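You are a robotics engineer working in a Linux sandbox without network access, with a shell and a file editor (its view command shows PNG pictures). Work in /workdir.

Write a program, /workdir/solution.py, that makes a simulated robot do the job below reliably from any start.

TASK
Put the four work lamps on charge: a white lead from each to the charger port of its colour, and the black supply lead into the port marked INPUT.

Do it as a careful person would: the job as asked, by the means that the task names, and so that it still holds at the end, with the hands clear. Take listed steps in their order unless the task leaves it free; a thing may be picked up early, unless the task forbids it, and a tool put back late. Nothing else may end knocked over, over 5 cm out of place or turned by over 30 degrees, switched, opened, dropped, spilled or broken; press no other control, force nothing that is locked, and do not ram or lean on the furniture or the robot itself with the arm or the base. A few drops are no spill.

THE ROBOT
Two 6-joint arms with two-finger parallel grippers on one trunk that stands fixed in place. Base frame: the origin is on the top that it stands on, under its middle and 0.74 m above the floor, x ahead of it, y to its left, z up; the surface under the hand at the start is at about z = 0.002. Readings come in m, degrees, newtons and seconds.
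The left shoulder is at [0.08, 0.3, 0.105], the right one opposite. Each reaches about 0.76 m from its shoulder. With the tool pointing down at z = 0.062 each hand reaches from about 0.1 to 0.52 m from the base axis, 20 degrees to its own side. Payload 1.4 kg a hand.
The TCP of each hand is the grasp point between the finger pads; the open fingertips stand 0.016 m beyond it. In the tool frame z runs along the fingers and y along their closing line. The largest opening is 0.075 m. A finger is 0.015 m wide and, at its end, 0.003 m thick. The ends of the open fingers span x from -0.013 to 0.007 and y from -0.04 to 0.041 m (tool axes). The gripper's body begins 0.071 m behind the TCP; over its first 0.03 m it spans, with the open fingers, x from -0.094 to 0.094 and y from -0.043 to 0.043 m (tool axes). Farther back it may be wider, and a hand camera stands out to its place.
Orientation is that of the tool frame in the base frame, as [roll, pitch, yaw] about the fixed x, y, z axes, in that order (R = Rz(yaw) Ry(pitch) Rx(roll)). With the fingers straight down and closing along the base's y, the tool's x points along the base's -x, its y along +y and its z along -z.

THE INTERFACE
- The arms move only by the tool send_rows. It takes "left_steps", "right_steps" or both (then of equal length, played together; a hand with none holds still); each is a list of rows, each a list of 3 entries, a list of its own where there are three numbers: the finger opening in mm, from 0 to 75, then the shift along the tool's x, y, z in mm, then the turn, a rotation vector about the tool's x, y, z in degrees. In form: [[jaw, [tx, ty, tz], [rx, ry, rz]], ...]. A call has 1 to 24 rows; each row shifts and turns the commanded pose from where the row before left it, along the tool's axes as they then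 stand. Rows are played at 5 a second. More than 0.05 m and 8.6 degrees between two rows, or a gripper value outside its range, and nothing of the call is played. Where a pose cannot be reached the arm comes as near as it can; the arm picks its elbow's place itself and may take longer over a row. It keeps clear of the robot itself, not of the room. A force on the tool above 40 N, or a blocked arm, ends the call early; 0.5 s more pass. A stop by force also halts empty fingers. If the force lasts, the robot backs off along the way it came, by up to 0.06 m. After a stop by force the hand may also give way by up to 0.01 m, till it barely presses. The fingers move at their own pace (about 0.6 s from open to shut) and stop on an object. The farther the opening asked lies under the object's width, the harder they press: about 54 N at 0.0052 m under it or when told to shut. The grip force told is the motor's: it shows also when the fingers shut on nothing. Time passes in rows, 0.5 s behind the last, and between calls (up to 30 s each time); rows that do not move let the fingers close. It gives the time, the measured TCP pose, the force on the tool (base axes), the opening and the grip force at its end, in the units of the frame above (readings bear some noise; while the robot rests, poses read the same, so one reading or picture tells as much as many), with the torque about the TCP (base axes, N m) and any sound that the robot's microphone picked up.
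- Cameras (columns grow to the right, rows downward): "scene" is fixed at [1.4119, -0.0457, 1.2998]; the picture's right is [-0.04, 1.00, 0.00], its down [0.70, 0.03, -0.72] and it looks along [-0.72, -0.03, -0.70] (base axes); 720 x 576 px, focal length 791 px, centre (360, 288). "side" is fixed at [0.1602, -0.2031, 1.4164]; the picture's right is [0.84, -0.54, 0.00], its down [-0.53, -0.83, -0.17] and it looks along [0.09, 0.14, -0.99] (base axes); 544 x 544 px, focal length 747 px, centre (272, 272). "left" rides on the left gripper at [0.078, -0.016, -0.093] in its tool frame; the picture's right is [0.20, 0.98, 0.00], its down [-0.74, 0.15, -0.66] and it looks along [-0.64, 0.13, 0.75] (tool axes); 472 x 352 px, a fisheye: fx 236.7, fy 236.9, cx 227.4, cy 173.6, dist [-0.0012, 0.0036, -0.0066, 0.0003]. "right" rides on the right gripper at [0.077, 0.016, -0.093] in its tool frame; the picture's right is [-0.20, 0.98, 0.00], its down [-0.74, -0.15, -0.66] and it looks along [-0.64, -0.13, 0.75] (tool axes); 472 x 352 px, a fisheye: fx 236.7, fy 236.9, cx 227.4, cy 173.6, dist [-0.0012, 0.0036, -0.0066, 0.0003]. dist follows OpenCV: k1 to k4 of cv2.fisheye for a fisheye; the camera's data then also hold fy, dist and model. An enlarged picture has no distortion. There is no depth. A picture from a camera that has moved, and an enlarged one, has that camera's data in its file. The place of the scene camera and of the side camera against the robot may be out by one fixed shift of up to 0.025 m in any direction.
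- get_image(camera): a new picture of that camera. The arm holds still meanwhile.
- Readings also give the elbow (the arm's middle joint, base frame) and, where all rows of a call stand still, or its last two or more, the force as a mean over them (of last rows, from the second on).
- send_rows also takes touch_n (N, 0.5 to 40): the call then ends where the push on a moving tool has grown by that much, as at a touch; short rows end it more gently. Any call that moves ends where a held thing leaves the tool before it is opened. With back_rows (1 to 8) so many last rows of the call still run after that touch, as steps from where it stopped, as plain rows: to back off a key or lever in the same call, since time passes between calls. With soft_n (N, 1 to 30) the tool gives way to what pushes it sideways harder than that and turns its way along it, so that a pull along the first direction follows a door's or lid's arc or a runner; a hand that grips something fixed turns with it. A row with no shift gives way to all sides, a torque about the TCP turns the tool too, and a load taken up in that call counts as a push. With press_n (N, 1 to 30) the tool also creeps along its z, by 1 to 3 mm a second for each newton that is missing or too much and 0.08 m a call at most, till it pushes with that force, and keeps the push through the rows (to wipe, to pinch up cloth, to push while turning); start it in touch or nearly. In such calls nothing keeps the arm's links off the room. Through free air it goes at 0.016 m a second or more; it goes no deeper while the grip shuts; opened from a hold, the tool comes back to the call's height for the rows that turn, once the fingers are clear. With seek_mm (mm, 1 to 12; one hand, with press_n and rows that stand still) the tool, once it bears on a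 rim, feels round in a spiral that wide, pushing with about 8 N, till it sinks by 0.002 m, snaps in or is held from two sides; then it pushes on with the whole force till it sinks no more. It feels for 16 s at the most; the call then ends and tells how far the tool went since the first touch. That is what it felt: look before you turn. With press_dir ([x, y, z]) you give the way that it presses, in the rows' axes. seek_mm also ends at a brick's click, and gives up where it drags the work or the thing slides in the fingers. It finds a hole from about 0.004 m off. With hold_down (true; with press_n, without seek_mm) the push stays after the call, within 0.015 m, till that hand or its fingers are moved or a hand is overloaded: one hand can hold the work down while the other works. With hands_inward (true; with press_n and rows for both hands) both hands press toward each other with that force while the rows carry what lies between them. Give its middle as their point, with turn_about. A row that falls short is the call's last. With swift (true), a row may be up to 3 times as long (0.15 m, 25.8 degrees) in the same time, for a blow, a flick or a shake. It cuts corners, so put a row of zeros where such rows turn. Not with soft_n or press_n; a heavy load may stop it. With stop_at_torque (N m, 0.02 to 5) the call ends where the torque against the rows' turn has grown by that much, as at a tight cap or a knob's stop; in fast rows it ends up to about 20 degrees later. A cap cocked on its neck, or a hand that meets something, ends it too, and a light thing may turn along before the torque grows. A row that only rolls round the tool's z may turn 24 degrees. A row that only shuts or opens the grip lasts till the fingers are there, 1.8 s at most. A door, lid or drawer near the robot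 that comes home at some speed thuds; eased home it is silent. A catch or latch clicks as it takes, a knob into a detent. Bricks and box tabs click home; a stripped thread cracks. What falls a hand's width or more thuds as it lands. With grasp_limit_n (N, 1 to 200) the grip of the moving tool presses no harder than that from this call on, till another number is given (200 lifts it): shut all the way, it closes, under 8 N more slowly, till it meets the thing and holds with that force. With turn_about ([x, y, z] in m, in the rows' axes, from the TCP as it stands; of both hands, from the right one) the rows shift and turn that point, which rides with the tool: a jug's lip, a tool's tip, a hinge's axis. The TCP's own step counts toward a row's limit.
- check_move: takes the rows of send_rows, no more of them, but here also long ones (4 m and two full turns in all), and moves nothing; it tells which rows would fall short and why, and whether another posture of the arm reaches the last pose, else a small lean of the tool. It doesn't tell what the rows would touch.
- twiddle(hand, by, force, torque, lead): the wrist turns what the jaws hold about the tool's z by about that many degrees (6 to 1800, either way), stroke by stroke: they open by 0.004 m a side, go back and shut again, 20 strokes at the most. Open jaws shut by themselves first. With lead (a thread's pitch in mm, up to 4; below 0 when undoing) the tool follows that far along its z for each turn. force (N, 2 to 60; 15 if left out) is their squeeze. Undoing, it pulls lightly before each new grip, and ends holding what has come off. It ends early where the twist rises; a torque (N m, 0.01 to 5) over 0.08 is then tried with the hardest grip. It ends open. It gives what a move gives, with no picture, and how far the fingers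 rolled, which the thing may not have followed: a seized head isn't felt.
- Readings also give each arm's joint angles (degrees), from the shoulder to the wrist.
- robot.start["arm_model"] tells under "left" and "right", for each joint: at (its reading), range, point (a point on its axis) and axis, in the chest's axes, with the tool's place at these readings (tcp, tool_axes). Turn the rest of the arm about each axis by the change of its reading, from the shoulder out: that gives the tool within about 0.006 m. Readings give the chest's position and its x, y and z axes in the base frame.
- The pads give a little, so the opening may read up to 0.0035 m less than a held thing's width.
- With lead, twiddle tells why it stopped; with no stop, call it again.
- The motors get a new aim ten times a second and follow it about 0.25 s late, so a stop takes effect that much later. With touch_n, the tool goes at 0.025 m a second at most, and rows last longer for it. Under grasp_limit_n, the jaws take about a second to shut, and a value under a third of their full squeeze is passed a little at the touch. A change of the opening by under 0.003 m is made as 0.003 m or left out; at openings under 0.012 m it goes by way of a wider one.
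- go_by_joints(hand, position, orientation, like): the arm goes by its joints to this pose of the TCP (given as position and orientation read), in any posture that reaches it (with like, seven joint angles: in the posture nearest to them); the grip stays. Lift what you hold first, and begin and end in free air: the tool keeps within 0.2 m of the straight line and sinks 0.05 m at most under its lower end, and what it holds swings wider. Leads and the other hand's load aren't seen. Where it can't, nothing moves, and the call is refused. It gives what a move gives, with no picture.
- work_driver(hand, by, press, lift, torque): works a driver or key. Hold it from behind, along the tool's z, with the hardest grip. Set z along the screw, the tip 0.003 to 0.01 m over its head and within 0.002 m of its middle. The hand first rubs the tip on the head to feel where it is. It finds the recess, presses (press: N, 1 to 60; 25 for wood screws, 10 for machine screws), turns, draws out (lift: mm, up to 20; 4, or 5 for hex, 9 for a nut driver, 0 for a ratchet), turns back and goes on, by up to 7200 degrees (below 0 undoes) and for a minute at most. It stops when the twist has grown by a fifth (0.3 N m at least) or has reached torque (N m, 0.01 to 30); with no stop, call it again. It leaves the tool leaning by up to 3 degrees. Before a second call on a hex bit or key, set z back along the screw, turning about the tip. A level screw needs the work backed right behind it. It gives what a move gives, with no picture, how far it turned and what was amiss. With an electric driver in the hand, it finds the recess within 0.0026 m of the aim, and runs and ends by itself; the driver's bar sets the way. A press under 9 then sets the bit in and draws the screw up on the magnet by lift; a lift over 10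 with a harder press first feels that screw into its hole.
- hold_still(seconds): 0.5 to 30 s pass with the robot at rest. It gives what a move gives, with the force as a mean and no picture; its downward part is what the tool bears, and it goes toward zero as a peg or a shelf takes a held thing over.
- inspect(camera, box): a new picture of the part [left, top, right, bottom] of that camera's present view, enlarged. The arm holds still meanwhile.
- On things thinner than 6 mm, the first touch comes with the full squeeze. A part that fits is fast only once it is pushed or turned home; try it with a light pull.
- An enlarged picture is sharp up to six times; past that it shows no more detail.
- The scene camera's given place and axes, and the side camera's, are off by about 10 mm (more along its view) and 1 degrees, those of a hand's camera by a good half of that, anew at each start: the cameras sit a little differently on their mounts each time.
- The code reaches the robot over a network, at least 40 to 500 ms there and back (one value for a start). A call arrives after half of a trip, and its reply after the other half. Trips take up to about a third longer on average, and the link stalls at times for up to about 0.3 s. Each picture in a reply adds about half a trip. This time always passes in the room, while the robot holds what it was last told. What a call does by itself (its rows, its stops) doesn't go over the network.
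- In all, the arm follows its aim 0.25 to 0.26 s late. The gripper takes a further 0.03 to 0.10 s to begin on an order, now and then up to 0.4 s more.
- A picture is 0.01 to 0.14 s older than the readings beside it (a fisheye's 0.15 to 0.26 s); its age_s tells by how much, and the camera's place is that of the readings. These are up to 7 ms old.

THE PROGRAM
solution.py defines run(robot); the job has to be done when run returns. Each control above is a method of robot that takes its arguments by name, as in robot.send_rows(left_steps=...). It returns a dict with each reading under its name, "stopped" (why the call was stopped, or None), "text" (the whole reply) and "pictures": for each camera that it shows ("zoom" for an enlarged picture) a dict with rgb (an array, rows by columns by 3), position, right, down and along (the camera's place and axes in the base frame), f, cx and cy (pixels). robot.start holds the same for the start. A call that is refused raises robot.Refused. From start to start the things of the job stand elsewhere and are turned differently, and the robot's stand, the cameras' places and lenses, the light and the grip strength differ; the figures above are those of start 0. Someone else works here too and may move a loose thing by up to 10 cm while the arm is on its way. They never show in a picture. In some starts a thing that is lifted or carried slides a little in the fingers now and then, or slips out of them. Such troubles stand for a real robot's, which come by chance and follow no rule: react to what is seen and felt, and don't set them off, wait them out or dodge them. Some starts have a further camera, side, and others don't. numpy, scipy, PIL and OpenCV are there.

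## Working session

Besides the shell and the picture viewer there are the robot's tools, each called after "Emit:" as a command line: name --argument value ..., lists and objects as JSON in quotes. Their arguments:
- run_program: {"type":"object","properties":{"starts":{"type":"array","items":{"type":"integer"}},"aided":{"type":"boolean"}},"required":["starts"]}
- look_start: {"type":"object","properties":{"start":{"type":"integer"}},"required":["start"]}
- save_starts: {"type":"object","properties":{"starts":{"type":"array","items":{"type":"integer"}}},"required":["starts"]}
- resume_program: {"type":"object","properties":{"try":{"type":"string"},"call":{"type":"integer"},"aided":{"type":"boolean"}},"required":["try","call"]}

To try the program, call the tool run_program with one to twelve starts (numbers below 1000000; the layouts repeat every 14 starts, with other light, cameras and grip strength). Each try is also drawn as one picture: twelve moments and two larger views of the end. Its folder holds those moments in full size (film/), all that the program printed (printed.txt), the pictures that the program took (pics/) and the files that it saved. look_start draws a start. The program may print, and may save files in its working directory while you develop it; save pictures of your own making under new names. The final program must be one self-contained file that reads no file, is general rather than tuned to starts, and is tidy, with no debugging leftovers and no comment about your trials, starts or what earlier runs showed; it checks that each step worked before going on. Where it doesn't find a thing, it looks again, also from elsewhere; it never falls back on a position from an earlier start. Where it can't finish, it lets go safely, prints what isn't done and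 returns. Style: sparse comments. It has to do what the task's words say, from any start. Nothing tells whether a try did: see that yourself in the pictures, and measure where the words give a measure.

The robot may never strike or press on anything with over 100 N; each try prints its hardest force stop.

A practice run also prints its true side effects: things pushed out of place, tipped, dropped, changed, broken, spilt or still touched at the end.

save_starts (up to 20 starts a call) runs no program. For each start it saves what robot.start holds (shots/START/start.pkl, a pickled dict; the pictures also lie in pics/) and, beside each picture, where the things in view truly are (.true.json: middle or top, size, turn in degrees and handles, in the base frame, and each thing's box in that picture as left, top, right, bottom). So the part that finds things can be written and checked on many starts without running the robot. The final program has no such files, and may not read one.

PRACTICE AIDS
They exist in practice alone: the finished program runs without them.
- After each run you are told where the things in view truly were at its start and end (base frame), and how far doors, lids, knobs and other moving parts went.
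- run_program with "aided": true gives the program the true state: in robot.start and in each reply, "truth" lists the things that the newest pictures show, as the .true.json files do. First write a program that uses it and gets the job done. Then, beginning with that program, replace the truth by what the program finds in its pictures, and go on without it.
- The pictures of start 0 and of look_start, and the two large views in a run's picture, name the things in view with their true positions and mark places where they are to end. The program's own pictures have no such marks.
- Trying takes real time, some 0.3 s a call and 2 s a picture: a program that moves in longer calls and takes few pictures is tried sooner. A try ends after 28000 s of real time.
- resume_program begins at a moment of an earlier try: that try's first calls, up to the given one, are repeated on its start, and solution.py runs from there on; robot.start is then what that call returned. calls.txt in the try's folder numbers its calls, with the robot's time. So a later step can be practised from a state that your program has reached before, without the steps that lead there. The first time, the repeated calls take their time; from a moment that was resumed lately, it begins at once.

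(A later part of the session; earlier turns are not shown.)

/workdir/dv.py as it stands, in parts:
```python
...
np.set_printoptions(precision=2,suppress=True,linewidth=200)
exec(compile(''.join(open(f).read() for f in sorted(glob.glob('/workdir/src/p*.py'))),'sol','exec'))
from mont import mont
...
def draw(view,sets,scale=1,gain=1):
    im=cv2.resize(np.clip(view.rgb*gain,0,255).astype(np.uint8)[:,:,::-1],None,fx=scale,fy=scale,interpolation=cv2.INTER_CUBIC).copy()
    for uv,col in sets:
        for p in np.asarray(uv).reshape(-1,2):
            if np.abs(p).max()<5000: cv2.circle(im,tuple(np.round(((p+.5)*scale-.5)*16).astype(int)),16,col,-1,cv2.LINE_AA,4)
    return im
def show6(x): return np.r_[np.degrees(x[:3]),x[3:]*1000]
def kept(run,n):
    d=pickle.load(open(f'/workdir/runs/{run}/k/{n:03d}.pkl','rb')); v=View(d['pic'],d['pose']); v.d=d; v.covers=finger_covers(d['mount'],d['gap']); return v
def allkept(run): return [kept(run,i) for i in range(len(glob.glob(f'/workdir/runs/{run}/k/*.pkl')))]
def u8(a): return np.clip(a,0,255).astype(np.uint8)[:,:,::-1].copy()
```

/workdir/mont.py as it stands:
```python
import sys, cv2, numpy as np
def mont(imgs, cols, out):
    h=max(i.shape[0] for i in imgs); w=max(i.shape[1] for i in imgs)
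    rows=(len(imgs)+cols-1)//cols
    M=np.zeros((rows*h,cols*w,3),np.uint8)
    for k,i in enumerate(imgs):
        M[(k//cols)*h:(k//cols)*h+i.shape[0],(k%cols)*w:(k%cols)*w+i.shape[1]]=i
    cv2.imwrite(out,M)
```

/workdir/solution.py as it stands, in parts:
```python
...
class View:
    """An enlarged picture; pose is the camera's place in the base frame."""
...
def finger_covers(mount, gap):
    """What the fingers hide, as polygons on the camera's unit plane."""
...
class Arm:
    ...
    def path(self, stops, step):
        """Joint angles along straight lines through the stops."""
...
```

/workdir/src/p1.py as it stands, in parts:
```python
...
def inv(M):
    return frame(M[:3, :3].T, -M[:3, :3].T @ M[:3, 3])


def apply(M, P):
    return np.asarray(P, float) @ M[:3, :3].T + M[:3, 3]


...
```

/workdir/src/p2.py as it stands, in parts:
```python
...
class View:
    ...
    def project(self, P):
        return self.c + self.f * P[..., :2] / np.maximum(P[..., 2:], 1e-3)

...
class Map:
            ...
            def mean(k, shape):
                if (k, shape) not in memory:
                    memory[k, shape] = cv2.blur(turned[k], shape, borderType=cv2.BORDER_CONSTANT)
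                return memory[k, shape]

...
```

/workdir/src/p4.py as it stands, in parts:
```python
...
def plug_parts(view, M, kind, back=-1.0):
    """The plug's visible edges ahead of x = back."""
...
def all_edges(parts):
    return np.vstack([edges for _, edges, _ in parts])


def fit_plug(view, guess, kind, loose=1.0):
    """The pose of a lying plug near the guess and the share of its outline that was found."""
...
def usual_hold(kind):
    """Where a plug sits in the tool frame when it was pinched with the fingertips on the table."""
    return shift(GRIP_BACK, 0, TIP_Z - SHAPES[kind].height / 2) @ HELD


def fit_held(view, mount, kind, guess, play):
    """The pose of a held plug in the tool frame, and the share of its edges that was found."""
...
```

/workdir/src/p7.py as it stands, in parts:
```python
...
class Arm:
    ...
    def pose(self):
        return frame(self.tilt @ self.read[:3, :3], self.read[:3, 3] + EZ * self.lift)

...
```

```bash
cd /workdir; for s in 2 1 3; do echo == $s; grep -v "^   " runs/015_start$s/log.txt | grep -v "white lead" | cut -c1-190; done
```

```text
== 2
right_elbow: [0.1261, -0.259, 0.3631]
chest position: [-0.0, -0.0001, 0.1049]
chest axes: [[1.0, 0.0, 0.0], [0.0, 1.0, 0.0], [0.0, 0.0, 1.0]]
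  10.9 plug [281.61 -96.99   7.96] [ 1.43 -0.33  0.01] -174 0.882
  14.1 pre [ 0.08 -0.45  0.07 16.04  0.38 25.3 ] 7.55 0.969
  16.0 down [ 1.05 -1.07 -0.13 14.29  1.3  10.99] 0.977 [-0.9  0.2  1.6]
  17.4 gap 0.0084 [-0.23  0.18  0.04  1.71  0.49  0.3 ]
  19.0 heldfree black [ 0.05 -0.85  0.02 15.38  0.09 10.44] 0.887 tip [24.38  0.1  10.58]
  21.1 rel [  0.04   0.06  -0.34 -28.74   0.27   0.08] site [ 206.32 -114.72   54.3 ] [ 0.14  0.06 -0.01]
  21.1 heldfree black [ 0.09 -0.85  0.08 15.34  0.07 10.52] 0.9 tip [24.34  0.08 10.65]
  23.4 rel [  0.14  -0.04  -0.33 -14.74   0.26  -0.25] site [ 206.03 -114.65   54.47] [0.14 0.06 0.08]
  25.2 rel [-0.12  0.38  0.3  -6.99  0.79 -0.18] site [ 205.89 -114.39   54.62] [0.06 0.19 0.05]
  26.8 rel [-0.02  0.2  -0.13 -2.67  0.73  0.89]
  28.8 in [ 0.03  1.42  0.04  1.25 -0.    0.32]
  30.2 push 3 cam [-0.03  1.12  0.19  2.27  0.01  0.39] F [-0.2 -1.3 -0.6] site [ 204.21 -115.27   54.97]
  31.7 push 5 cam [-0.04  0.74  0.2   3.35  0.04  0.36] F [-0.3 -3.3 -1.8] site [ 203.54 -115.31   55.12]
  33.0 push 7 cam [-0.04  0.52  0.2   4.02  0.05  0.37] F [ 3.5 -0.9 -1.5] site [ 203.1  -115.5    55.14]
  34.4 push 9 cam [-0.06  0.3   0.21  4.74  0.04  0.36] F [6.6 0.8 0. ] site [ 202.6  -115.72   55.39]
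  35.8 push 11 cam [-0.07  0.1   0.23  5.52  0.05  0.39] F [ 8.6 -0.4 -2.8] site [ 202.07 -116.25   55.29]
  37.3 heard snap
  37.3 push 13 cam [-0.11 -0.76  0.2   9.43  0.09  0.44] F [11.   0.2 -1. ] site [ 201.83 -116.21   55.45]
  38.9 relaxed [-0.1  -0.74  0.2   9.4   0.07  0.44] [-0.5  0.2 -1.2]
  45.2 plug [ 312.47 -168.79    6.07] [ 0.87  0.62 -0.  ] -158 0.963
  48.7 pre [-1.02 -0.61 -0.02 16.89 -0.37 27.08] 5.29 0.978
  50.8 down [-1.22 -0.75 -0.1  16.57 -0.47 12.42] 0.977 [0.5 0.  3.4]
  52.2 gap 0.0151 [ 0.06 -0.05  0.11 -0.53  0.08 -0.21]
  53.8 heldfree flat [-0.86 -2.95 -0.91 17.11 -0.07 11.39] 0.827 tip [26.1  -0.21 11.86]
  56.4 rel [ -0.06   0.11  -0.14 -28.87  -0.28   0.06] site [ 206.32 -115.08   54.75] [ 0.14  0.11 -0.02]
  56.4 heldfree flat [-0.81 -3.15 -0.98 17.07 -0.09 11.47] 0.827 tip [26.05 -0.24 11.97]
  58.6 rel [ -0.03   0.12  -0.09 -14.52   0.11  -2.45] site [ 205.83 -114.98   55.07] [0.07 0.23 0.04]
  60.4 rel [ 0.35 -0.3  -0.04 -6.23  0.18 -0.53] site [ 205.96 -114.76   55.06] [0.14 0.21 0.08]
  62.0 rel [-0.03  0.17 -0.03 -3.52 -1.01  0.08]
  64.1 in [-0.41  1.4  -0.1   0.5  -0.74 -0.19]
  65.5 push 3 cam [-0.4   1.29 -0.09  0.66 -0.65 -0.16] F [-2.4 -2.6 -2. ] site [ 204.25 -115.65   55.43]
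  66.9 push 5 cam [-0.24  0.89 -0.08  1.87 -0.18 -0.11] F [ 0.9 -1.8 -2.5] site [ 203.88 -115.65   55.52]
  68.3 push 7 cam [-0.2   0.75 -0.08  2.28 -0.06 -0.18] F [ 4.9 -1.7 -0.6] site [ 203.13 -115.78   55.82]
  69.8 push 9 cam [-0.15  0.45 -0.07  3.33  0.12 -0.16] F [ 5.3 -3.2 -1. ] site [ 202.9  -115.95   55.81]
  71.2 push 11 cam [-0.13  0.39 -0.04  3.58  0.16 -0.16] F [ 9.  -1.7 -1.5] site [ 202.18 -116.17   56.25]
  72.7 push 13 cam [-0.08  0.27  0.04  4.34  0.21 -0.16] F [13.  -0.8 -1.3] site [ 201.89 -116.4    56.27]
  74.1 push 15 cam [-0.06  0.29  0.05  4.54  0.24 -0.17] F [14.5 -0.2  0.2] site [ 201.6  -116.8    56.65]
  75.5 push 17 cam [-0.02  0.15 -0.01  5.05  0.29 -0.17] F [14.9 -0.9 -2.3] site [ 201.04 -117.05   56.57]
  77.0 heard snap
  77.0 push 19 cam [ 0.03 -0.65  0.01  8.98  0.5  -0.11] F [16.1  0.5 -1.8] site [ 201.19 -117.14   56.66]
  78.8 relaxed [ 0.05 -0.64  0.01  8.99  0.46 -0.08] [-0.8  0.2 -2.6]
  85.9 lamp [ 189.84 -374.98   52.68] -1.63
  90.7 pushed [ 182.77 -375.82   53.54] -0.182 [ 225.3 -380.4   33.3] [-1.29  3.01 -0.25] [ 3.8  0.5 -0.6]
  93.0 left [ 183.9  -375.2    53.44] -0.114
  95.4 plug [ 278.79 -378.2     6.52] [ 0.4  -0.84  0.  ] -170 0.911
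  99.2 pre [-0.64 -1.13  0.32 17.22  1.   25.98] 6.21 0.992
 101.3 down [-0.8  -1.47  0.12 16.97 -1.7  10.62] 0.985 [2.  0.9 2.1]
 102.7 gap 0.0087 [ 0.18  0.14 -0.02 -0.15  0.02  0.56]
 104.3 heldfree round [ 0.01 -1.29  0.23 17.51  0.12 10.55] 0.965 tip [26.51  0.16 10.75]
 106.5 rel [ -0.12  -0.54   0.41 -27.    -1.33   2.04] site [ 184.6  -375.42   52.18] [-0.33 -0.83 -0.16]
 106.5 heldfree round [ 0.01 -1.14  0.17 17.53  0.1  10.5 ] 0.918 tip [26.53  0.13 10.68]
 108.5 rel [  0.2    0.38  -0.26 -14.45  -0.46   0.88] site [ 184.37 -375.49   52.25] [-0.31 -0.92  0.01]
 110.3 rel [ 0.13  0.28 -0.28 -7.26 -0.42  0.44] site [ 184.54 -375.81   52.26] [-0.38 -0.91 -0.07]
 111.8 rel [ 0.06  0.03 -0.19 -2.64  0.74  0.51]
 113.7 in [-0.18  1.77  0.05  1.1  -0.15  0.69]
 115.1 push 3 cam [-0.47  0.59  0.04  2.22 -0.16  0.69] F [-1.9  1.2 -0.5] site [ 183.52 -375.91   53.15]
 116.4 push 5 cam [-0.44  0.23  0.16  2.81 -0.18  0.74] F [ 3.1 -0.4 -1.4] site [ 182.25 -375.54   53.71]
 117.7 push 7 cam [-0.42 -0.14  0.17  3.6  -0.18  0.74] F [ 5.9 -1.4 -1.1] site [ 181.86 -375.64   54.01]
 119.0 push 9 cam [-0.38 -0.4   0.18  4.32 -0.18  0.74] F [ 9.1 -1.8 -1.7] site [ 181.11 -375.76   54.07]
 120.4 push 11 cam [-0.34 -0.22  0.28  5.61 -0.17  0.77] F [12.9 -0.7 -2.2] site [ 180.98 -375.72   54.05]
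 121.7 heard snap
 121.7 push 13 cam [-0.2  -1.05  0.27  9.6  -0.15  0.8 ] F [14.2 -1.  -2.8] site [ 180.47 -375.26   54.34]
 123.2 relaxed [-0.2  -1.08  0.24  9.62 -0.14  0.79] [-0.2 -0.4 -1.8]
== 1
right_elbow: [0.128, -0.2581, 0.3621]
chest position: [-0.0002, -0.0, 0.105]
chest axes: [[1.0, 0.0, 0.0], [0.0, 1.0, 0.0], [0.0, 0.0, 1.0]]
  12.1 plug [ 307.11 -139.36    6.77] [ 1.59 -1.1   0.02] -179 0.867
  16.2 pre [ 0.46 -0.49 -0.75 19.27  1.93 26.18] 6.57 0.956
  18.6 down [ 0.97 -0.97 -0.31 17.07  0.2  11.01] 0.954 [ 0.5 -0.2  1.7]
  20.3 gap 0.0086 [ 0.02 -0.03  0.04 -0.45 -0.29 -0.08]
  22.0 heldfree black [ 0.04 -0.73 -0.13 17.28 -0.02 10.96] 0.905 tip [26.28 -0.04 11.08]
  24.5 rel [  0.02   0.03  -0.23 -29.57   6.59  -0.78] site [ 204.45 -108.83   54.2 ] [0.1  0.06 0.16]
  24.5 heldfree black [ 0.02 -0.77 -0.23 17.25 -0.02 11.02] 0.929 tip [26.25 -0.06 11.14]
  27.4 rel [ -0.01   0.07  -0.07 -16.27   0.3   -1.39] site [ 203.72 -108.02   54.81] [0.17 0.2  0.21]
  29.6 rel [-0.26  0.4   0.06 -8.16 -2.97  1.13] site [ 204.4  -108.48   54.72] [0.22 0.24 0.09]
  31.7 rel [-0.    0.07  0.24 -3.19 -0.08  0.38]
  34.0 in [-0.14  1.04  0.08  1.1  -0.06  0.  ]
  35.8 push 3 cam [ 0.11  0.5   0.08  1.96 -0.02  0.05] F [-2.1 -2.  -1.2] site [ 201.78 -108.16   55.37]
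  37.6 push 5 cam [ 0.09  0.36  0.09  2.48 -0.02  0.15] F [ 3.5  0.7 -1.3] site [ 201.21 -107.97   55.62]
  39.4 push 7 cam [ 0.02  0.07  0.1   3.75 -0.03  0.09] F [ 5.2  0.5 -2.1] site [ 200.86 -108.19   55.87]
  41.1 push 9 cam [ 0.02 -0.17  0.07  4.83 -0.01  0.09] F [8.8 0.2 0.5] site [ 200.11 -107.79   55.79]
  43.1 heard snap
  43.1 push 11 cam [-0.06 -1.18 -0.02  9.31  0.02  0.25] F [10.6  1.7 -2. ] site [ 199.74 -107.7    56.07]
  44.9 relaxed [-0.06 -1.2  -0.02  9.36  0.04  0.24] [-0.7  0.  -2.6]
  52.0 plug [ 290.2  -271.15    5.31] [0.25 0.05 0.  ] -160 0.949
  55.9 pre [-0.1  -0.94 -0.24 13.22  1.13 26.06] 4.74 0.94
  58.3 down [-0.27 -1.5   0.15 14.99  0.02 12.81] 0.932 [-0.6 -1.2  5.6]
  60.1 gap 0.0148 [ 0.71  0.33 -0.27  0.39 -1.78 -0.36]
  62.0 heldfree flat [-0.39 -3.46 -0.64 16.32 -0.1  11.67] 0.919 tip [25.3  -0.19 12.21]
  65.6 rel [  0.38  -0.04   0.08 -29.11   8.12  -3.83] site [ 203.89 -108.31   54.67] [0.26 0.19 0.15]
  65.6 heldfree flat [-0.51 -3.51 -0.82 16.27 -0.14 11.77] 0.892 tip [25.25 -0.27 12.32]
  68.4 rel [  0.15   0.22   0.24 -14.46  -0.91  -0.63] site [ 203.46 -107.76   55.13] [0.43 0.27 0.19]
  70.5 rel [-0.09 -0.03 -0.24 -8.33  0.09  0.71] site [ 203.28 -107.43   55.18] [0.49 0.3  0.26]
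  72.7 rel [-0.13  0.05  0.17 -0.47 -0.1   0.98]
  74.9 in [-0.43  1.31  0.14  1.15 -0.6   0.52]
  76.6 push 3 cam [-0.42  1.26  0.14  1.43 -0.55  0.59] F [ 0.1 -1.7 -0.4] site [ 201.58 -107.83   55.94]
  78.5 push 5 cam [-0.3   0.89  0.09  2.55 -0.23  0.6 ] F [ 0.8 -4.  -1.5] site [ 200.83 -107.7    55.85]
  80.2 push 7 cam [-0.25  0.75  0.09  2.82 -0.17  0.6 ] F [ 4.6 -2.3 -2.4] site [ 200.1  -107.75   55.98]
  82.0 push 9 cam [-0.18  0.59  0.14  3.68 -0.01  0.58] F [ 7.5 -1.2 -1. ] site [ 199.82 -107.49   56.3 ]
  84.0 push 11 cam [-0.14  0.52  0.15  4.12  0.04  0.6 ] F [ 8.8 -1.2 -1.6] site [ 199.19 -107.55   56.31]
  85.9 push 13 cam [-0.12  0.34  0.12  4.75  0.1   0.6 ] F [ 9.8 -2.  -1.6] site [ 198.43 -107.1    56.24]
  87.9 push 15 cam [-0.06  0.26 -0.03  5.2   0.11  0.61] F [12.6 -1.2 -1. ] site [ 198.17 -107.02   56.49]
  89.8 heard snap
  89.8 push 17 cam [ 0.12 -0.54  0.02  9.34  0.31  0.58] F [15.9 -1.4 -0.1] site [ 197.79 -106.85   56.77]
  91.8 relaxed [ 0.11 -0.61 -0.01  9.36  0.31  0.58] [ 1.6  0.3 -0.9]
  99.8 lamp [ 207.38 -390.94   52.72] 3.79
 106.0 pushed [ 182.59 -391.33   53.26] 0.242 [ 225.2 -393.8   32.2] [-1.12  3.03  0.06] [ 5.2 -0.5  0.4]
 108.7 left [ 184.31 -391.35   51.74] 0.348
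 112.0 plug [ 359.19 -433.44    6.9 ] [ 0.25 -0.79 -0.  ] -155 0.934
 116.1 pre [-0.26 -0.83  0.11 17.58 -0.71 26.46] 6.53 0.925
 118.4 down [-0.48 -0.74  0.04 16.93 -0.38 11.06] 0.923 [ 1.1 -0.6  2.8]
 120.3 gap 0.0086 [ 0.14 -0.14 -0.12 -0.43  0.45  0.08]
 122.0 heldfree round [-0.08 -0.89  0.04 17.16  0.04 11.37] 0.928 tip [26.15  0.04 11.51]
 124.9 rel [ -0.38  -0.11   0.56 -27.95   0.6    0.57] site [ 184.81 -390.96   51.67] [-2.18 -1.18  0.3 ]
 124.9 heldfree round [-0.01 -0.76  0.08 17.15 -0.   11.37] 0.904 tip [26.15  0.01 11.49]
 127.7 rel [  0.25   0.11  -0.08 -14.69  -0.01  -0.81] site [ 184.55 -391.18   52.1 ] [-2.17 -1.36  0.34]
 129.7 rel [-0.14 -0.25 -0.2  -6.04  0.44  0.03] site [ 185.13 -391.36   52.14] [-2.26 -1.41  0.36]
 131.6 rel [ 0.14  0.38  0.15 -1.96 -0.29 -0.94]
 133.9 in [ 0.05  0.91  0.79  1.14 -0.21 -1.05]
 135.7 push 3 cam [-0.1   0.44  0.23  2.13 -0.26 -0.99] F [-1.2  1.5 -3.4] site [ 182.71 -391.38   53.36]
 137.3 push 5 cam [-0.11  0.09  0.21  2.97 -0.26 -0.99] F [ 4.7 -0.2 -2. ] site [ 182.07 -391.58   53.88]
 139.0 push 7 cam [-0.1  -0.23  0.21  3.68 -0.27 -1.02] F [ 7.6 -1.3 -1.6] site [ 181.71 -391.66   53.95]
 140.8 push 9 cam [-0.05  0.15  0.22  4.69 -0.26 -0.93] F [10.2 -0.9 -0.8] site [ 181.08 -391.83   53.88]
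 142.6 push 11 cam [-0.05  0.07  0.21  5.01 -0.27 -0.92] F [ 9.6 -1.1 -0.7] site [ 180.42 -392.04   54.13]
 144.5 push 13 cam [-0.05  0.02  0.2   5.27 -0.27 -0.9 ] F [14.8 -2.2 -0.1] site [ 179.78 -392.02   54.28]
 146.4 push 15 cam [-0.04 -0.04  0.21  5.56 -0.27 -0.88] F [14.9 -0.2 -0.2] site [ 179.43 -392.22   54.52]
 148.3 push 17 cam [-0.03 -0.12  0.2   6.   -0.28 -0.84] F [17.4  0.  -1.3] site [ 178.79 -392.12   54.63]
 150.1 push 19 cam [ 0.06 -0.44  0.21  7.84 -0.27 -0.64] F [18.1 -2.8 -1.5] site [ 176.7  -391.55   54.02]
 152.3 heard snap
 152.3 stopped right stopped in row 3 (right hand): the arm was blocked; the commanded pose is now the measured one []
 152.3 push 22 cam [ 0.06 -0.74  0.15  9.16 -0.25 -0.52] F [ 2.   1.3 -0.7] site [ 182.87 -391.26   53.46]
== 3
right_elbow: [0.128, -0.2569, 0.362]
chest position: [0.0001, -0.0, 0.1049]
chest axes: [[1.0, 0.0, 0.0], [0.0, 1.0, 0.0], [0.0, 0.0, 1.0]]
  11.1 plug [313.21 -82.34   7.63] [-0.36 -0.78 -0.  ] -178 0.853
  14.7 pre [ 0.34 -1.3  -0.24 16.51  1.82 23.34] 7.45 0.97
  16.5 down [ 1.15 -0.89 -0.02 17.39  0.15 11.19] 0.953 [-0.5 -0.4  2.2]
  18.0 gap 0.0086 [-0.13 -0.2   0.06 -0.7   0.61 -0.2 ]
  19.6 heldfree black [ 0.03 -0.95  0.03 17.66  0.18 10.92] 0.94 tip [26.66  0.18 11.07]
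  21.9 rel [  0.23  -0.26  -0.14 -26.85   1.25   1.93] site [ 208.69 -112.11   53.91] [ 0.3  -0.2   0.03]
  21.9 heldfree black [ 0.02 -1.03 -0.03 17.63  0.14 11.  ] 0.929 tip [26.62  0.14 11.16]
  24.2 rel [  0.15  -0.11   0.04 -15.55  -0.9    0.2 ] site [ 208.6  -111.81   53.94] [ 0.43 -0.26  0.05]
  26.0 rel [ 0.08  0.01 -0.21 -8.85 -0.37 -0.21] site [ 208.23 -111.9    54.15] [ 0.45 -0.24  0.09]
  27.8 rel [-0.08  0.23  0.11 -2.33 -1.28  0.75]
  29.9 in [-0.38  1.17  0.01  1.1  -0.1  -1.21]
  31.3 push 3 cam [-0.38  0.89  0.    2.04 -0.09 -1.2 ] F [-1.7 -2.4 -1.7] site [ 206.92 -112.05   54.6 ]
  32.8 push 5 cam [-0.39  0.57  0.01  3.11 -0.1  -1.16] F [ 1.1 -1.3 -1.4] site [ 206.25 -111.76   54.65]
  34.2 push 7 cam [-0.34  0.33  0.09  4.08 -0.11 -1.13] F [ 5.3 -2.  -2.2] site [ 205.49 -111.67   54.76]
  35.6 push 9 cam [-0.28  0.26  0.2   4.87 -0.1  -1.12] F [ 7.8 -0.9 -1.8] site [ 205.1  -111.61   54.86]
  37.1 push 11 cam [-0.27  0.15  0.21  5.25 -0.1  -1.11] F [11.2  0.1 -1.8] site [ 204.59 -111.6    54.95]
  38.7 push 13 cam [-0.28  0.04  0.25  5.64 -0.11 -1.11] F [13.1  0.6 -0.1] site [ 203.79 -111.53   55.25]
  40.2 heard snap
  40.2 push 15 cam [-0.19 -0.57  0.52  9.22 -0.05 -0.62] F [14.4  0.2 -1. ] site [ 203.48 -111.7    55.14]
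  41.9 relaxed [-0.19 -0.55  0.52  9.25 -0.07 -0.64] [ 2.4 -1.7  0. ]
  48.5 plug [ 286.52 -261.99    5.65] [ 1.77  0.67 -0.01] -172 0.859
  52.5 pre [-1.06  0.28  0.28 13.63  2.   22.32] 6.99 0.947
  54.4 down [-0.43  0.48  0.13 14.5   0.83 12.03] 0.977 [ 1.3 -0.2  2.6]
  55.9 gap 0.0148 [ 0.02  0.2  -0.17  1.54 -0.11 -0.01]
  57.4 heldfree flat [-0.64 -1.89 -0.65 15.06  0.   11.29] 0.761 tip [24.06 -0.1  11.59]
  60.5 rel [  0.37  -0.54   0.15 -24.27   3.7    1.54] site [ 208.41 -111.1    53.29] [ 0.55 -0.39  0.14]
  60.5 heldfree flat [-0.78 -1.95 -0.93 14.95 -0.08 11.42] 0.775 tip [23.95 -0.22 11.73]
  62.5 rel [  0.26  -0.32   0.09 -14.94  -0.45  -0.42] site [ 207.91 -110.58   53.71] [ 0.74 -0.57  0.19]
  64.4 rel [-0.02  0.12 -0.09 -7.56 -0.51 -0.04] site [ 208.01 -110.29   53.86] [ 0.86 -0.43  0.17]
  66.1 rel [-0.07  0.01  0.08 -1.05 -0.54 -0.36]
  68.1 in [-0.2   1.29 -0.32  0.74 -0.59 -0.18]
  69.6 push 3 cam [-0.22  1.15 -0.11  1.27 -0.38 -0.09] F [ 0.2 -0.1 -2.3] site [ 206.88 -111.39   54.29]
  71.0 push 5 cam [-0.16  0.75 -0.08  2.44 -0.04 -0.14] F [ 0.5 -2.5 -3.1] site [ 206.17 -111.27   54.32]
  72.5 push 7 cam [-0.14  0.55 -0.07  3.21  0.13 -0.12] F [ 5.7 -0.8 -1.9] site [ 205.87 -111.17   54.44]
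  74.0 push 9 cam [-0.09  0.42 -0.01  4.02  0.22 -0.09] F [ 7.5  0.2 -2.4] site [ 205.02 -110.83   54.68]
  75.5 push 11 cam [-0.    0.29  0.13  5.08  0.28 -0.1 ] F [ 8.2 -0.3 -3.2] site [ 203.05 -111.13   54.64]
  77.0 push 13 cam [ 0.11 -0.33  0.43  8.83  0.46 -0.03] F [13.6  0.6 -1.9] site [ 203.97 -110.81   54.87]
  78.7 relaxed [ 0.17 -0.28  0.45  8.85  0.46 -0.03] [ 0.8 -2.6 -0.1]
  85.8 lamp [ 201.59 -379.04   58.19] -0.55
  91.2 pushed [ 181.32 -380.69   57.97] 0.285 [ 221.6 -383.3   34.6] [-0.73  3.25  0.21] [-1.2  0.9  0.6]
  93.6 left [ 181.04 -381.71   58.85] 0.839
  96.2 plug [ 308.21 -430.39   10.18] [-0.82  2.24  0.01] -169 0.904
 100.3 pre [ 0.3   2.14  0.23 16.53 -1.07 22.38] 9.71 0.922
 102.2 down [-0.07  2.43  0.16 15.39 -0.76 10.32] 0.952 [-0.2  1.3  3.4]
 103.6 gap 0.0086 [ 0.15 -0.1  -0.12  0.41  0.31  0.66]
 105.2 heldfree round [-0.1   2.25  0.07 15.75  0.18 10.29] 0.936 tip [24.74  0.19  9.93]
 107.6 rel [  0.21  -0.04   1.12 -24.5    3.58   0.48] site [ 183.72 -379.37   58.67] [-1.83  2.23  0.18]
 107.6 heldfree round [-0.09  2.32  0.09 15.7   0.14 10.36] 0.897 tip [24.69  0.15 10.  ]
 109.6 rel [  0.12   0.53  -0.04 -15.76  -0.53   2.37] site [ 183.51 -380.43   58.46] [-1.71  2.17  0.3 ]
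 111.4 rel [-0.04  0.12 -0.19 -6.79 -0.11  1.06] site [ 183.65 -380.5    58.09] [-1.76  2.17  0.37]
 112.9 rel [ 0.1   0.01  0.01 -3.13 -0.07 -0.31]
 114.9 in [ 0.26  1.51  0.7   0.7  -0.23 -0.15]
 116.3 push 3 cam [-0.21  0.31  0.41  1.3  -0.28 -0.19] F [-2.   1.3 -1.9] site [ 181.1  -380.89   58.83]
 117.6 push 5 cam [-0.2   0.19  0.39  1.68 -0.28 -0.2 ] F [ 4.1 -0.6 -1.3] site [ 180.69 -380.69   58.95]
 119.0 push 7 cam [-0.17 -0.04  0.4   2.39 -0.29 -0.08] F [ 6.8 -0.5 -1.9] site [ 180.08 -380.93   59.27]
 120.4 push 9 cam [-0.18 -0.23  0.38  2.9  -0.27 -0.13] F [ 9.8  0.6 -1. ] site [ 179.57 -380.93   59.39]
 121.8 push 11 cam [-0.15 -0.23  0.36  4.08 -0.27 -0.07] F [13.9  0.1 -1.7] site [ 179.17 -381.13   59.46]
 123.2 push 13 cam [-0.15 -0.22  0.34  4.17 -0.25 -0.07] F [14.2  1.1 -0.3] site [ 178.7  -381.03   59.34]
 124.7 push 15 cam [-0.16 -0.24  0.33  4.28 -0.26 -0.06] F [17.  -0.4  0.3] site [ 178.04 -380.94   59.62]
 124.7 short right hand would fall short: row 1 (row 1: the arm would meet the robot's body; short by 0.009 m and 2.0 degrees; no clear posture reaches the last pose from here; it does with 
 126.3 relaxed [-0.17 -0.26  0.31  4.31 -0.24 -0.08] [ 1.6  0.  -0.7]
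```

```bash
cd /workdir && df -h . | tail -1; du -sh runs/015_start3 runs/015_start3/*; ls runs/015_start3/pics | head -8; ls runs/015_start3/pics | tail -4; head -5 runs/015_start3/calls.txt; tail -14 runs/015_start3/calls.txt; cat runs/015_start3/pics/*zoom.json | head -c 700; grep -a "gbj\|trim\|mount" runs/015_start*/log.txt | cut -c1-200; grep -A4 "gbj" runs/015_start3/log.txt | cut -c1-200;  grep "   .*move" runs/015_start3/log.txt | head -8 | cut -c1-200; grep short runs/015_start3/log.txt
```

```text
/dev/vda        252G  2.0G   80G   3% /
61M	runs/015_start3
000_left.json
000_left.png
000_right.json
000_right.png
000_scene.json
000_scene.png
000_side.json
000_side.png
157_zoom.json
157_zoom.png
161_zoom.json
161_zoom.png
1 2.4 s send_rows
2 3.6 s send_rows
3 3.7 s inspect
4 5.1 s send_rows
5 5.2 s inspect
127 121.9 s inspect
128 122.1 s check_move
129 123.2 s send_rows
130 123.3 s inspect
131 123.5 s check_move
132 124.7 s send_rows
133 124.8 s inspect
134 124.9 s check_move
135 126.3 s send_rows
136 126.4 s inspect
137 127.4 s send_rows
138 129.6 s send_rows
139 129.7 s inspect
140 131.1 s send_rows
{"position": [0.2518, -0.185, 0.1748], "right": [0.2, 0.9798, 0.0014], "down": [0.7433, -0.1526, 0.6513], "along": [0.6384, -0.1292, -0.7588], "f": 579.8, "cx": 239.8, "cy": 316.7, "age_s": 0.234}{"position": [0.2519, -0.185, 0.1749], "right": [0.2, 0.9798, 0.0015], "down": [0.7432, -0.1526, 0.6514], "along": [0.6385, -0.1291, -0.7587], "f": 579.8, "cx": 239.8, "cy": 316.7, "age_s": 0.252}{"position": [0.2123, -0.0985, 0.185], "right": [0.1986, 0.9801, 0.0058], "down": [0.7381, -0.1535, 0.6571], "along": [0.6449, -0.1262, -0.7538], "f": 218.1, "cx": 279.8, "cy": 396.5, "age_s": 0.233}{"position": [0.2506, -0.0643, 0.1445], "right": [0.2617, 0.9648, -0.0252], "down":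 [0.7122, -0.1755, 0.6797]runs/015_start1/log.txt:   5.4 mount [-0.51  0.12 -0.51  4.65  2.4   7.94] 0.95
runs/015_start1/log.txt:   8.5 trim [-2.02  0.24  0.33] -1.2
runs/015_start1/log.txt:   9.8 gbj [-0.1  -0.1   0.5   2.6  -0.19 -0.08] ght_joint angles: [31.8, 13.1, 0.0, 98.2, 68.5, 89.6, 32.5]
runs/015_start2/log.txt:   5.0 mount [-0.2  -0.33  0.21 -1.88  4.01  2.03] 0.978
runs/015_start2/log.txt:   8.0 trim [-0.61 -1.59  0.25] -1.2
runs/015_start2/log.txt:   9.0 gbj [ 0.   -0.    0.5   3.4   1.01 -0.  ] ht_joint angles: [32.0, 12.7, 0.0, 98.2, 68.8, 89.7, 32.6]
runs/015_start3/log.txt:   5.1 mount [ 0.    0.1   0.19  4.24 -0.06 10.53] 0.945
runs/015_start3/log.txt:   7.8 trim [1.83 1.59 4.02] 0.404
runs/015_start3/log.txt:   8.9 gbj [ 0.   -0.1   0.9   2.64  1.01 -0.1 ] ight_joint angles: [32.2, 13.1, 0.0, 97.7, 68.8, 89.9, 32.8]
   8.9 gbj [ 0.   -0.1   0.9   2.64  1.01 -0.1 ] ight_joint angles: [32.2, 13.1, 0.0, 97.7, 68.8, 89.9, 32.8]
right_elbow: [0.128, -0.2569, 0.362]
chest position: [0.0001, -0.0, 0.1049]
chest axes: [[1.0, 0.0, 0.0], [0.0, 1.0, 0.0], [0.0, 0.0, 1.0]]
     11.1 move right [329.   -85.95  53.  ] err [ 0.   -1.85  0.  ] [-0.28 -0.25  0.36 -0.09 -0.02  0.13] [ 2.96 11.5  -6.84 -4.41  2.51  5.37]
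      0.0 move right [ 330. -200.   80.] err [-1.4  0.   0.1] [ 0.02 -0.13  0.17  0.12 -0.16 -0.18] [ 17.22 -12.61  26.47 -14.86   0.51  16.82]
      7.8 move right [ 290. -115.   90.] err [-0.4  1.8  0.6] [ 0.26 -0.15  0.01 -0.2  -0.14 -0.04] [16.41 -0.03 -2.27  2.04  0.18 16.61]
     11.1 move right [329.   -85.95  53.  ] err [ 0.   -1.85  0.  ] [-0.28 -0.25  0.36 -0.09 -0.02  0.13] [ 2.96 11.5  -6.84 -4.41  2.51  5.37]
     14.7 move right [330.2 -81.8  32. ] err [-0.2 -1.5 -1.3] [-0.24  0.1   0.2  -0.03 -0.12 -0.01] [ 0.76  2.17  1.74 -3.91  0.02 -0.47]
     16.5 move right [330.32 -81.43  14.3 ] err [ 0.28 -0.37  4.2 ] [-0.09 -0.45 -0.35  0.64 -0.04 -0.04] [ 0.28  1.14  2.15 -3.57  0.12  0.02]
     19.6 move right [330.32 -81.43  68.3 ] err [1.38 0.93 2.8 ] [-0.03 -0.49 -0.04 -0.27 -0.05  0.01] [-0.02 -2.5  -7.91 10.65 -0.03 -0.08]
     21.9 move right [ 274.76 -115.22   38.85] err [1.04 1.72 1.95] [ 0.08  0.23 -0.75  0.52 -0.09  0.19] [  0.73 -11.94  23.64 -10.87   0.05   2.54]
     24.2 move right [ 262.91 -112.2    38.95] err [1.49 1.3  0.25] [ 0.01  0.44 -0.59  0.2  -0.02 -0.03] [ 1.64 -2.11  2.98 -1.15  0.    1.48]
 124.7 short right hand would fall short: row 1 (row 1: the arm would meet the robot's body; short by 0.009 m and 2.0 degrees; no clear posture reaches the last pose from here; it does with the tool turned by [1.0, 15.0, 0.0] degrees about the base axes)
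```

```bash
cd /workdir && cat > src/p0.py <<'E'
import os, pickle, sys, traceback, time  #D
KEPT = []; NOTE = ['']; CLOCK = [0.0, 0]; REPLAY = None; OUT = ['.']  #D
def log(*a, lv=1):  #D
    import numpy as np  #D
    with np.printoptions(precision=2, suppress=True, linewidth=250):  #D
        s = '%6.1f %3d ' % tuple(CLOCK) + ' '.join(('%.3g' % x if isinstance(x, float) else str(x)) for x in a)  #D
    with open(OUT[0] + '/log.txt', 'a') as f: f.write(('   .' if lv > 1 else '') + s + '\n')  #D
def keep(arm, view, pic, box):  #D
    os.makedirs(OUT[0] + '/k', exist_ok=True); n = CLOCK[1]; view.n = n  #D
    who = '/'.join(f.name for f in traceback.extract_stack()[-5:-2])  #D
    pickle.dump(dict(pose=view.pose, side=arm.side, mount=arm.mount, nominal=arm.nominal, read=arm.read, q=arm.q, gap=arm.gap, box=box, who=who, note=NOTE[0], t=arm.reply['t']), open(OUT[0] + '/k/%03d.pkl' % n, 'wb'))  #D
    log('pic', n, arm.side, who, lv=2)  #D
def untape(path):  #D
    import cv2  #D
    name, given, reply = pickle.load(open(path, 'rb'))  #D
    for p in reply.get('pictures', {}).values(): p['rgb'] = cv2.imdecode(p['rgb'], -1)  #D
    return name, given, reply  #D
class Tape:  #D
    def __init__(self, robot):  #D
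        self._robot = robot; self.Refused = robot.Refused; os.makedirs(OUT[0] + '/tape', exist_ok=True); CLOCK[:] = 0.0, -1  #D
        self.start = self._call('start', {})  #D
    def _call(self, name, given):  #D
        import cv2  #D
        CLOCK[1] += 1; n = CLOCK[1]; path = OUT[0] + '/tape/%03d.pkl' % n  #D
        if REPLAY and n <= REPLAY[1]:  #D
            src = '/workdir/runs/%s/tape/%03d.pkl' % (REPLAY[0], n); was, _, reply = untape(src)  #D
            if was != name: raise SystemExit('tape differs at %d: %s, not %s' % (n, was, name))  #D
            if not os.path.lexists(path): os.symlink(os.path.realpath(src), path)  #D
        else:  #D
            try: reply = self._robot.start if name == 'start' else getattr(self._robot, name)(**given)  #D
            except self.Refused as e: reply = dict(refused=str(e)); log('REFUSED', name, e)  #D
            pics = {k: dict(p, rgb=cv2.imencode('.png', p['rgb'])[1]) for k, p in reply.get('pictures', {}).items()}  #D
            pickle.dump((name, given, dict(reply, pictures=pics)), open(path, 'wb'))  #D
        if 'refused' in reply: raise self.Refused(reply['refused'])  #D
        CLOCK[0] = reply.get('t', CLOCK[0])  #D
        return reply  #D
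    def __getattr__(self, name):  #D
        return lambda **given: self._call(name, given)  #D
E
cat > build.py <<'E'
import glob,sys
args=sys.argv[1:]
s=''.join(open(f).read() for f in sorted(glob.glob('/workdir/src/p*.py')))
for a in args:
    if a=='final': s=''.join(l for l in s.splitlines(True) if not l.rstrip().endswith('#D'))
    elif ':' in a: s=s.replace('REPLAY = None','REPLAY = (%r, %s)'%tuple(a.split(':')))
    else: s+='\n'+open(a).read()
compile(s,'s','exec')
open('/workdir/solution.py','w').write(s.rstrip()+'\n')
E
python - <<'E'
s=open('/workdir/dv.py').read()
old=s[s.index('def kept('):s.index('def u8')]
s=s.replace(old,'''def kept(run,n):
    d=pickle.load(open(f'/workdir/runs/{run}/k/{n:03d}.pkl','rb'))
    if 'pic' not in d: d['pic']=untape(f'/workdir/runs/{run}/tape/{n:03d}.pkl')[2]['pictures']['zoom']
    v=View(d['pic'],d['pose']); v.d=d; v.n=n; v.run=run; v.covers=finger_covers(d['mount'],d['gap']); return v
def allkept(run): return [kept(run,int(os.path.basename(f)[:-4])) for f in sorted(glob.glob(f'/workdir/runs/{run}/k/*.pkl'))]
OUT[0]='/tmp'
''')
open('/workdir/dv.py','w').write(s)
E
cat > t23.py <<'E'
from dv import *
for s in (2,1,3):
    V=allkept(f'015_start{s}'); print(s,[(v.n,v.d['who'].split('/')[-1],round(v.d['gap']*1e3)) for v in V if v.d['who'].split('/')[-1] in('pick','held','insert')])
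E
python t23.py
```

```text
2 [(3, 'pick', 44), (4, 'pick', 26), (5, 'pick', 26), (6, 'held', 8), (8, 'held', 8), (20, 'insert', 18), (21, 'pick', 43), (22, 'pick', 31), (23, 'pick', 31), (24, 'held', 15), (26, 'held', 15), (41, 'insert', 24), (45, 'pick', 44), (46, 'pick', 26), (47, 'pick', 26), (48, 'held', 9), (50, 'held', 9), (62, 'insert', 18)]
1 [(3, 'pick', 44), (4, 'pick', 26), (5, 'pick', 26), (6, 'held', 9), (8, 'held', 9), (19, 'insert', 19), (20, 'pick', 44), (21, 'pick', 32), (22, 'pick', 32), (23, 'held', 15), (25, 'held', 15), (39, 'insert', 24), (43, 'pick', 44), (44, 'pick', 26), (45, 'pick', 26), (46, 'held', 9), (48, 'held', 9)]
3 [(3, 'pick', 44), (4, 'pick', 26), (5, 'pick', 26), (6, 'held', 9), (8, 'held', 9), (21, 'insert', 18), (22, 'pick', 44), (23, 'pick', 32), (24, 'pick', 32), (25, 'held', 15), (27, 'held', 15), (39, 'insert', 24), (43, 'pick', 44), (44, 'pick', 26), (45, 'pick', 26), (46, 'held', 9), (48, 'held', 9), (61, 'insert', 18)]
```

```bash
cd /workdir && cat > t24.py <<'E'
from dv import *
ims=[]
for run,n,held in(('015_start2',23,0),('015_start2',24,1),('015_start1',23,1)):
    v=kept(run,n); mount=v.d['mount']; tool=v.pose@inv(mount); H=usual_hold('flat')
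    if held: H,s=fit_held(v,mount,'flat',H,0.003); M=inv(mount)@H
    else: M=inv(v.pose)@fit_plug(v,tool@H,'flat',3)[0]
    e=all_edges(plug_parts(v,M,'flat')); uv=v.project(apply(M,e[:,:3])); c=uv.mean(0)
    k=4 if held else 2.6
    im=draw(v,[(uv,(0,255,0))],k,1.0); y0=int(max(0,uv[:,1].min()*k-40)); x0=int(c[0]*k-(400 if held else 230))
    ims.append(im[y0:y0+900,x0:x0+(760 if held else 460)])
cv2.imwrite('v/a.png',np.hstack([np.pad(i,((0,900-len(i)),(0,0),(0,0))) for i in ims[:3]]))
E
python t24.py
```

```text
(no output)
```

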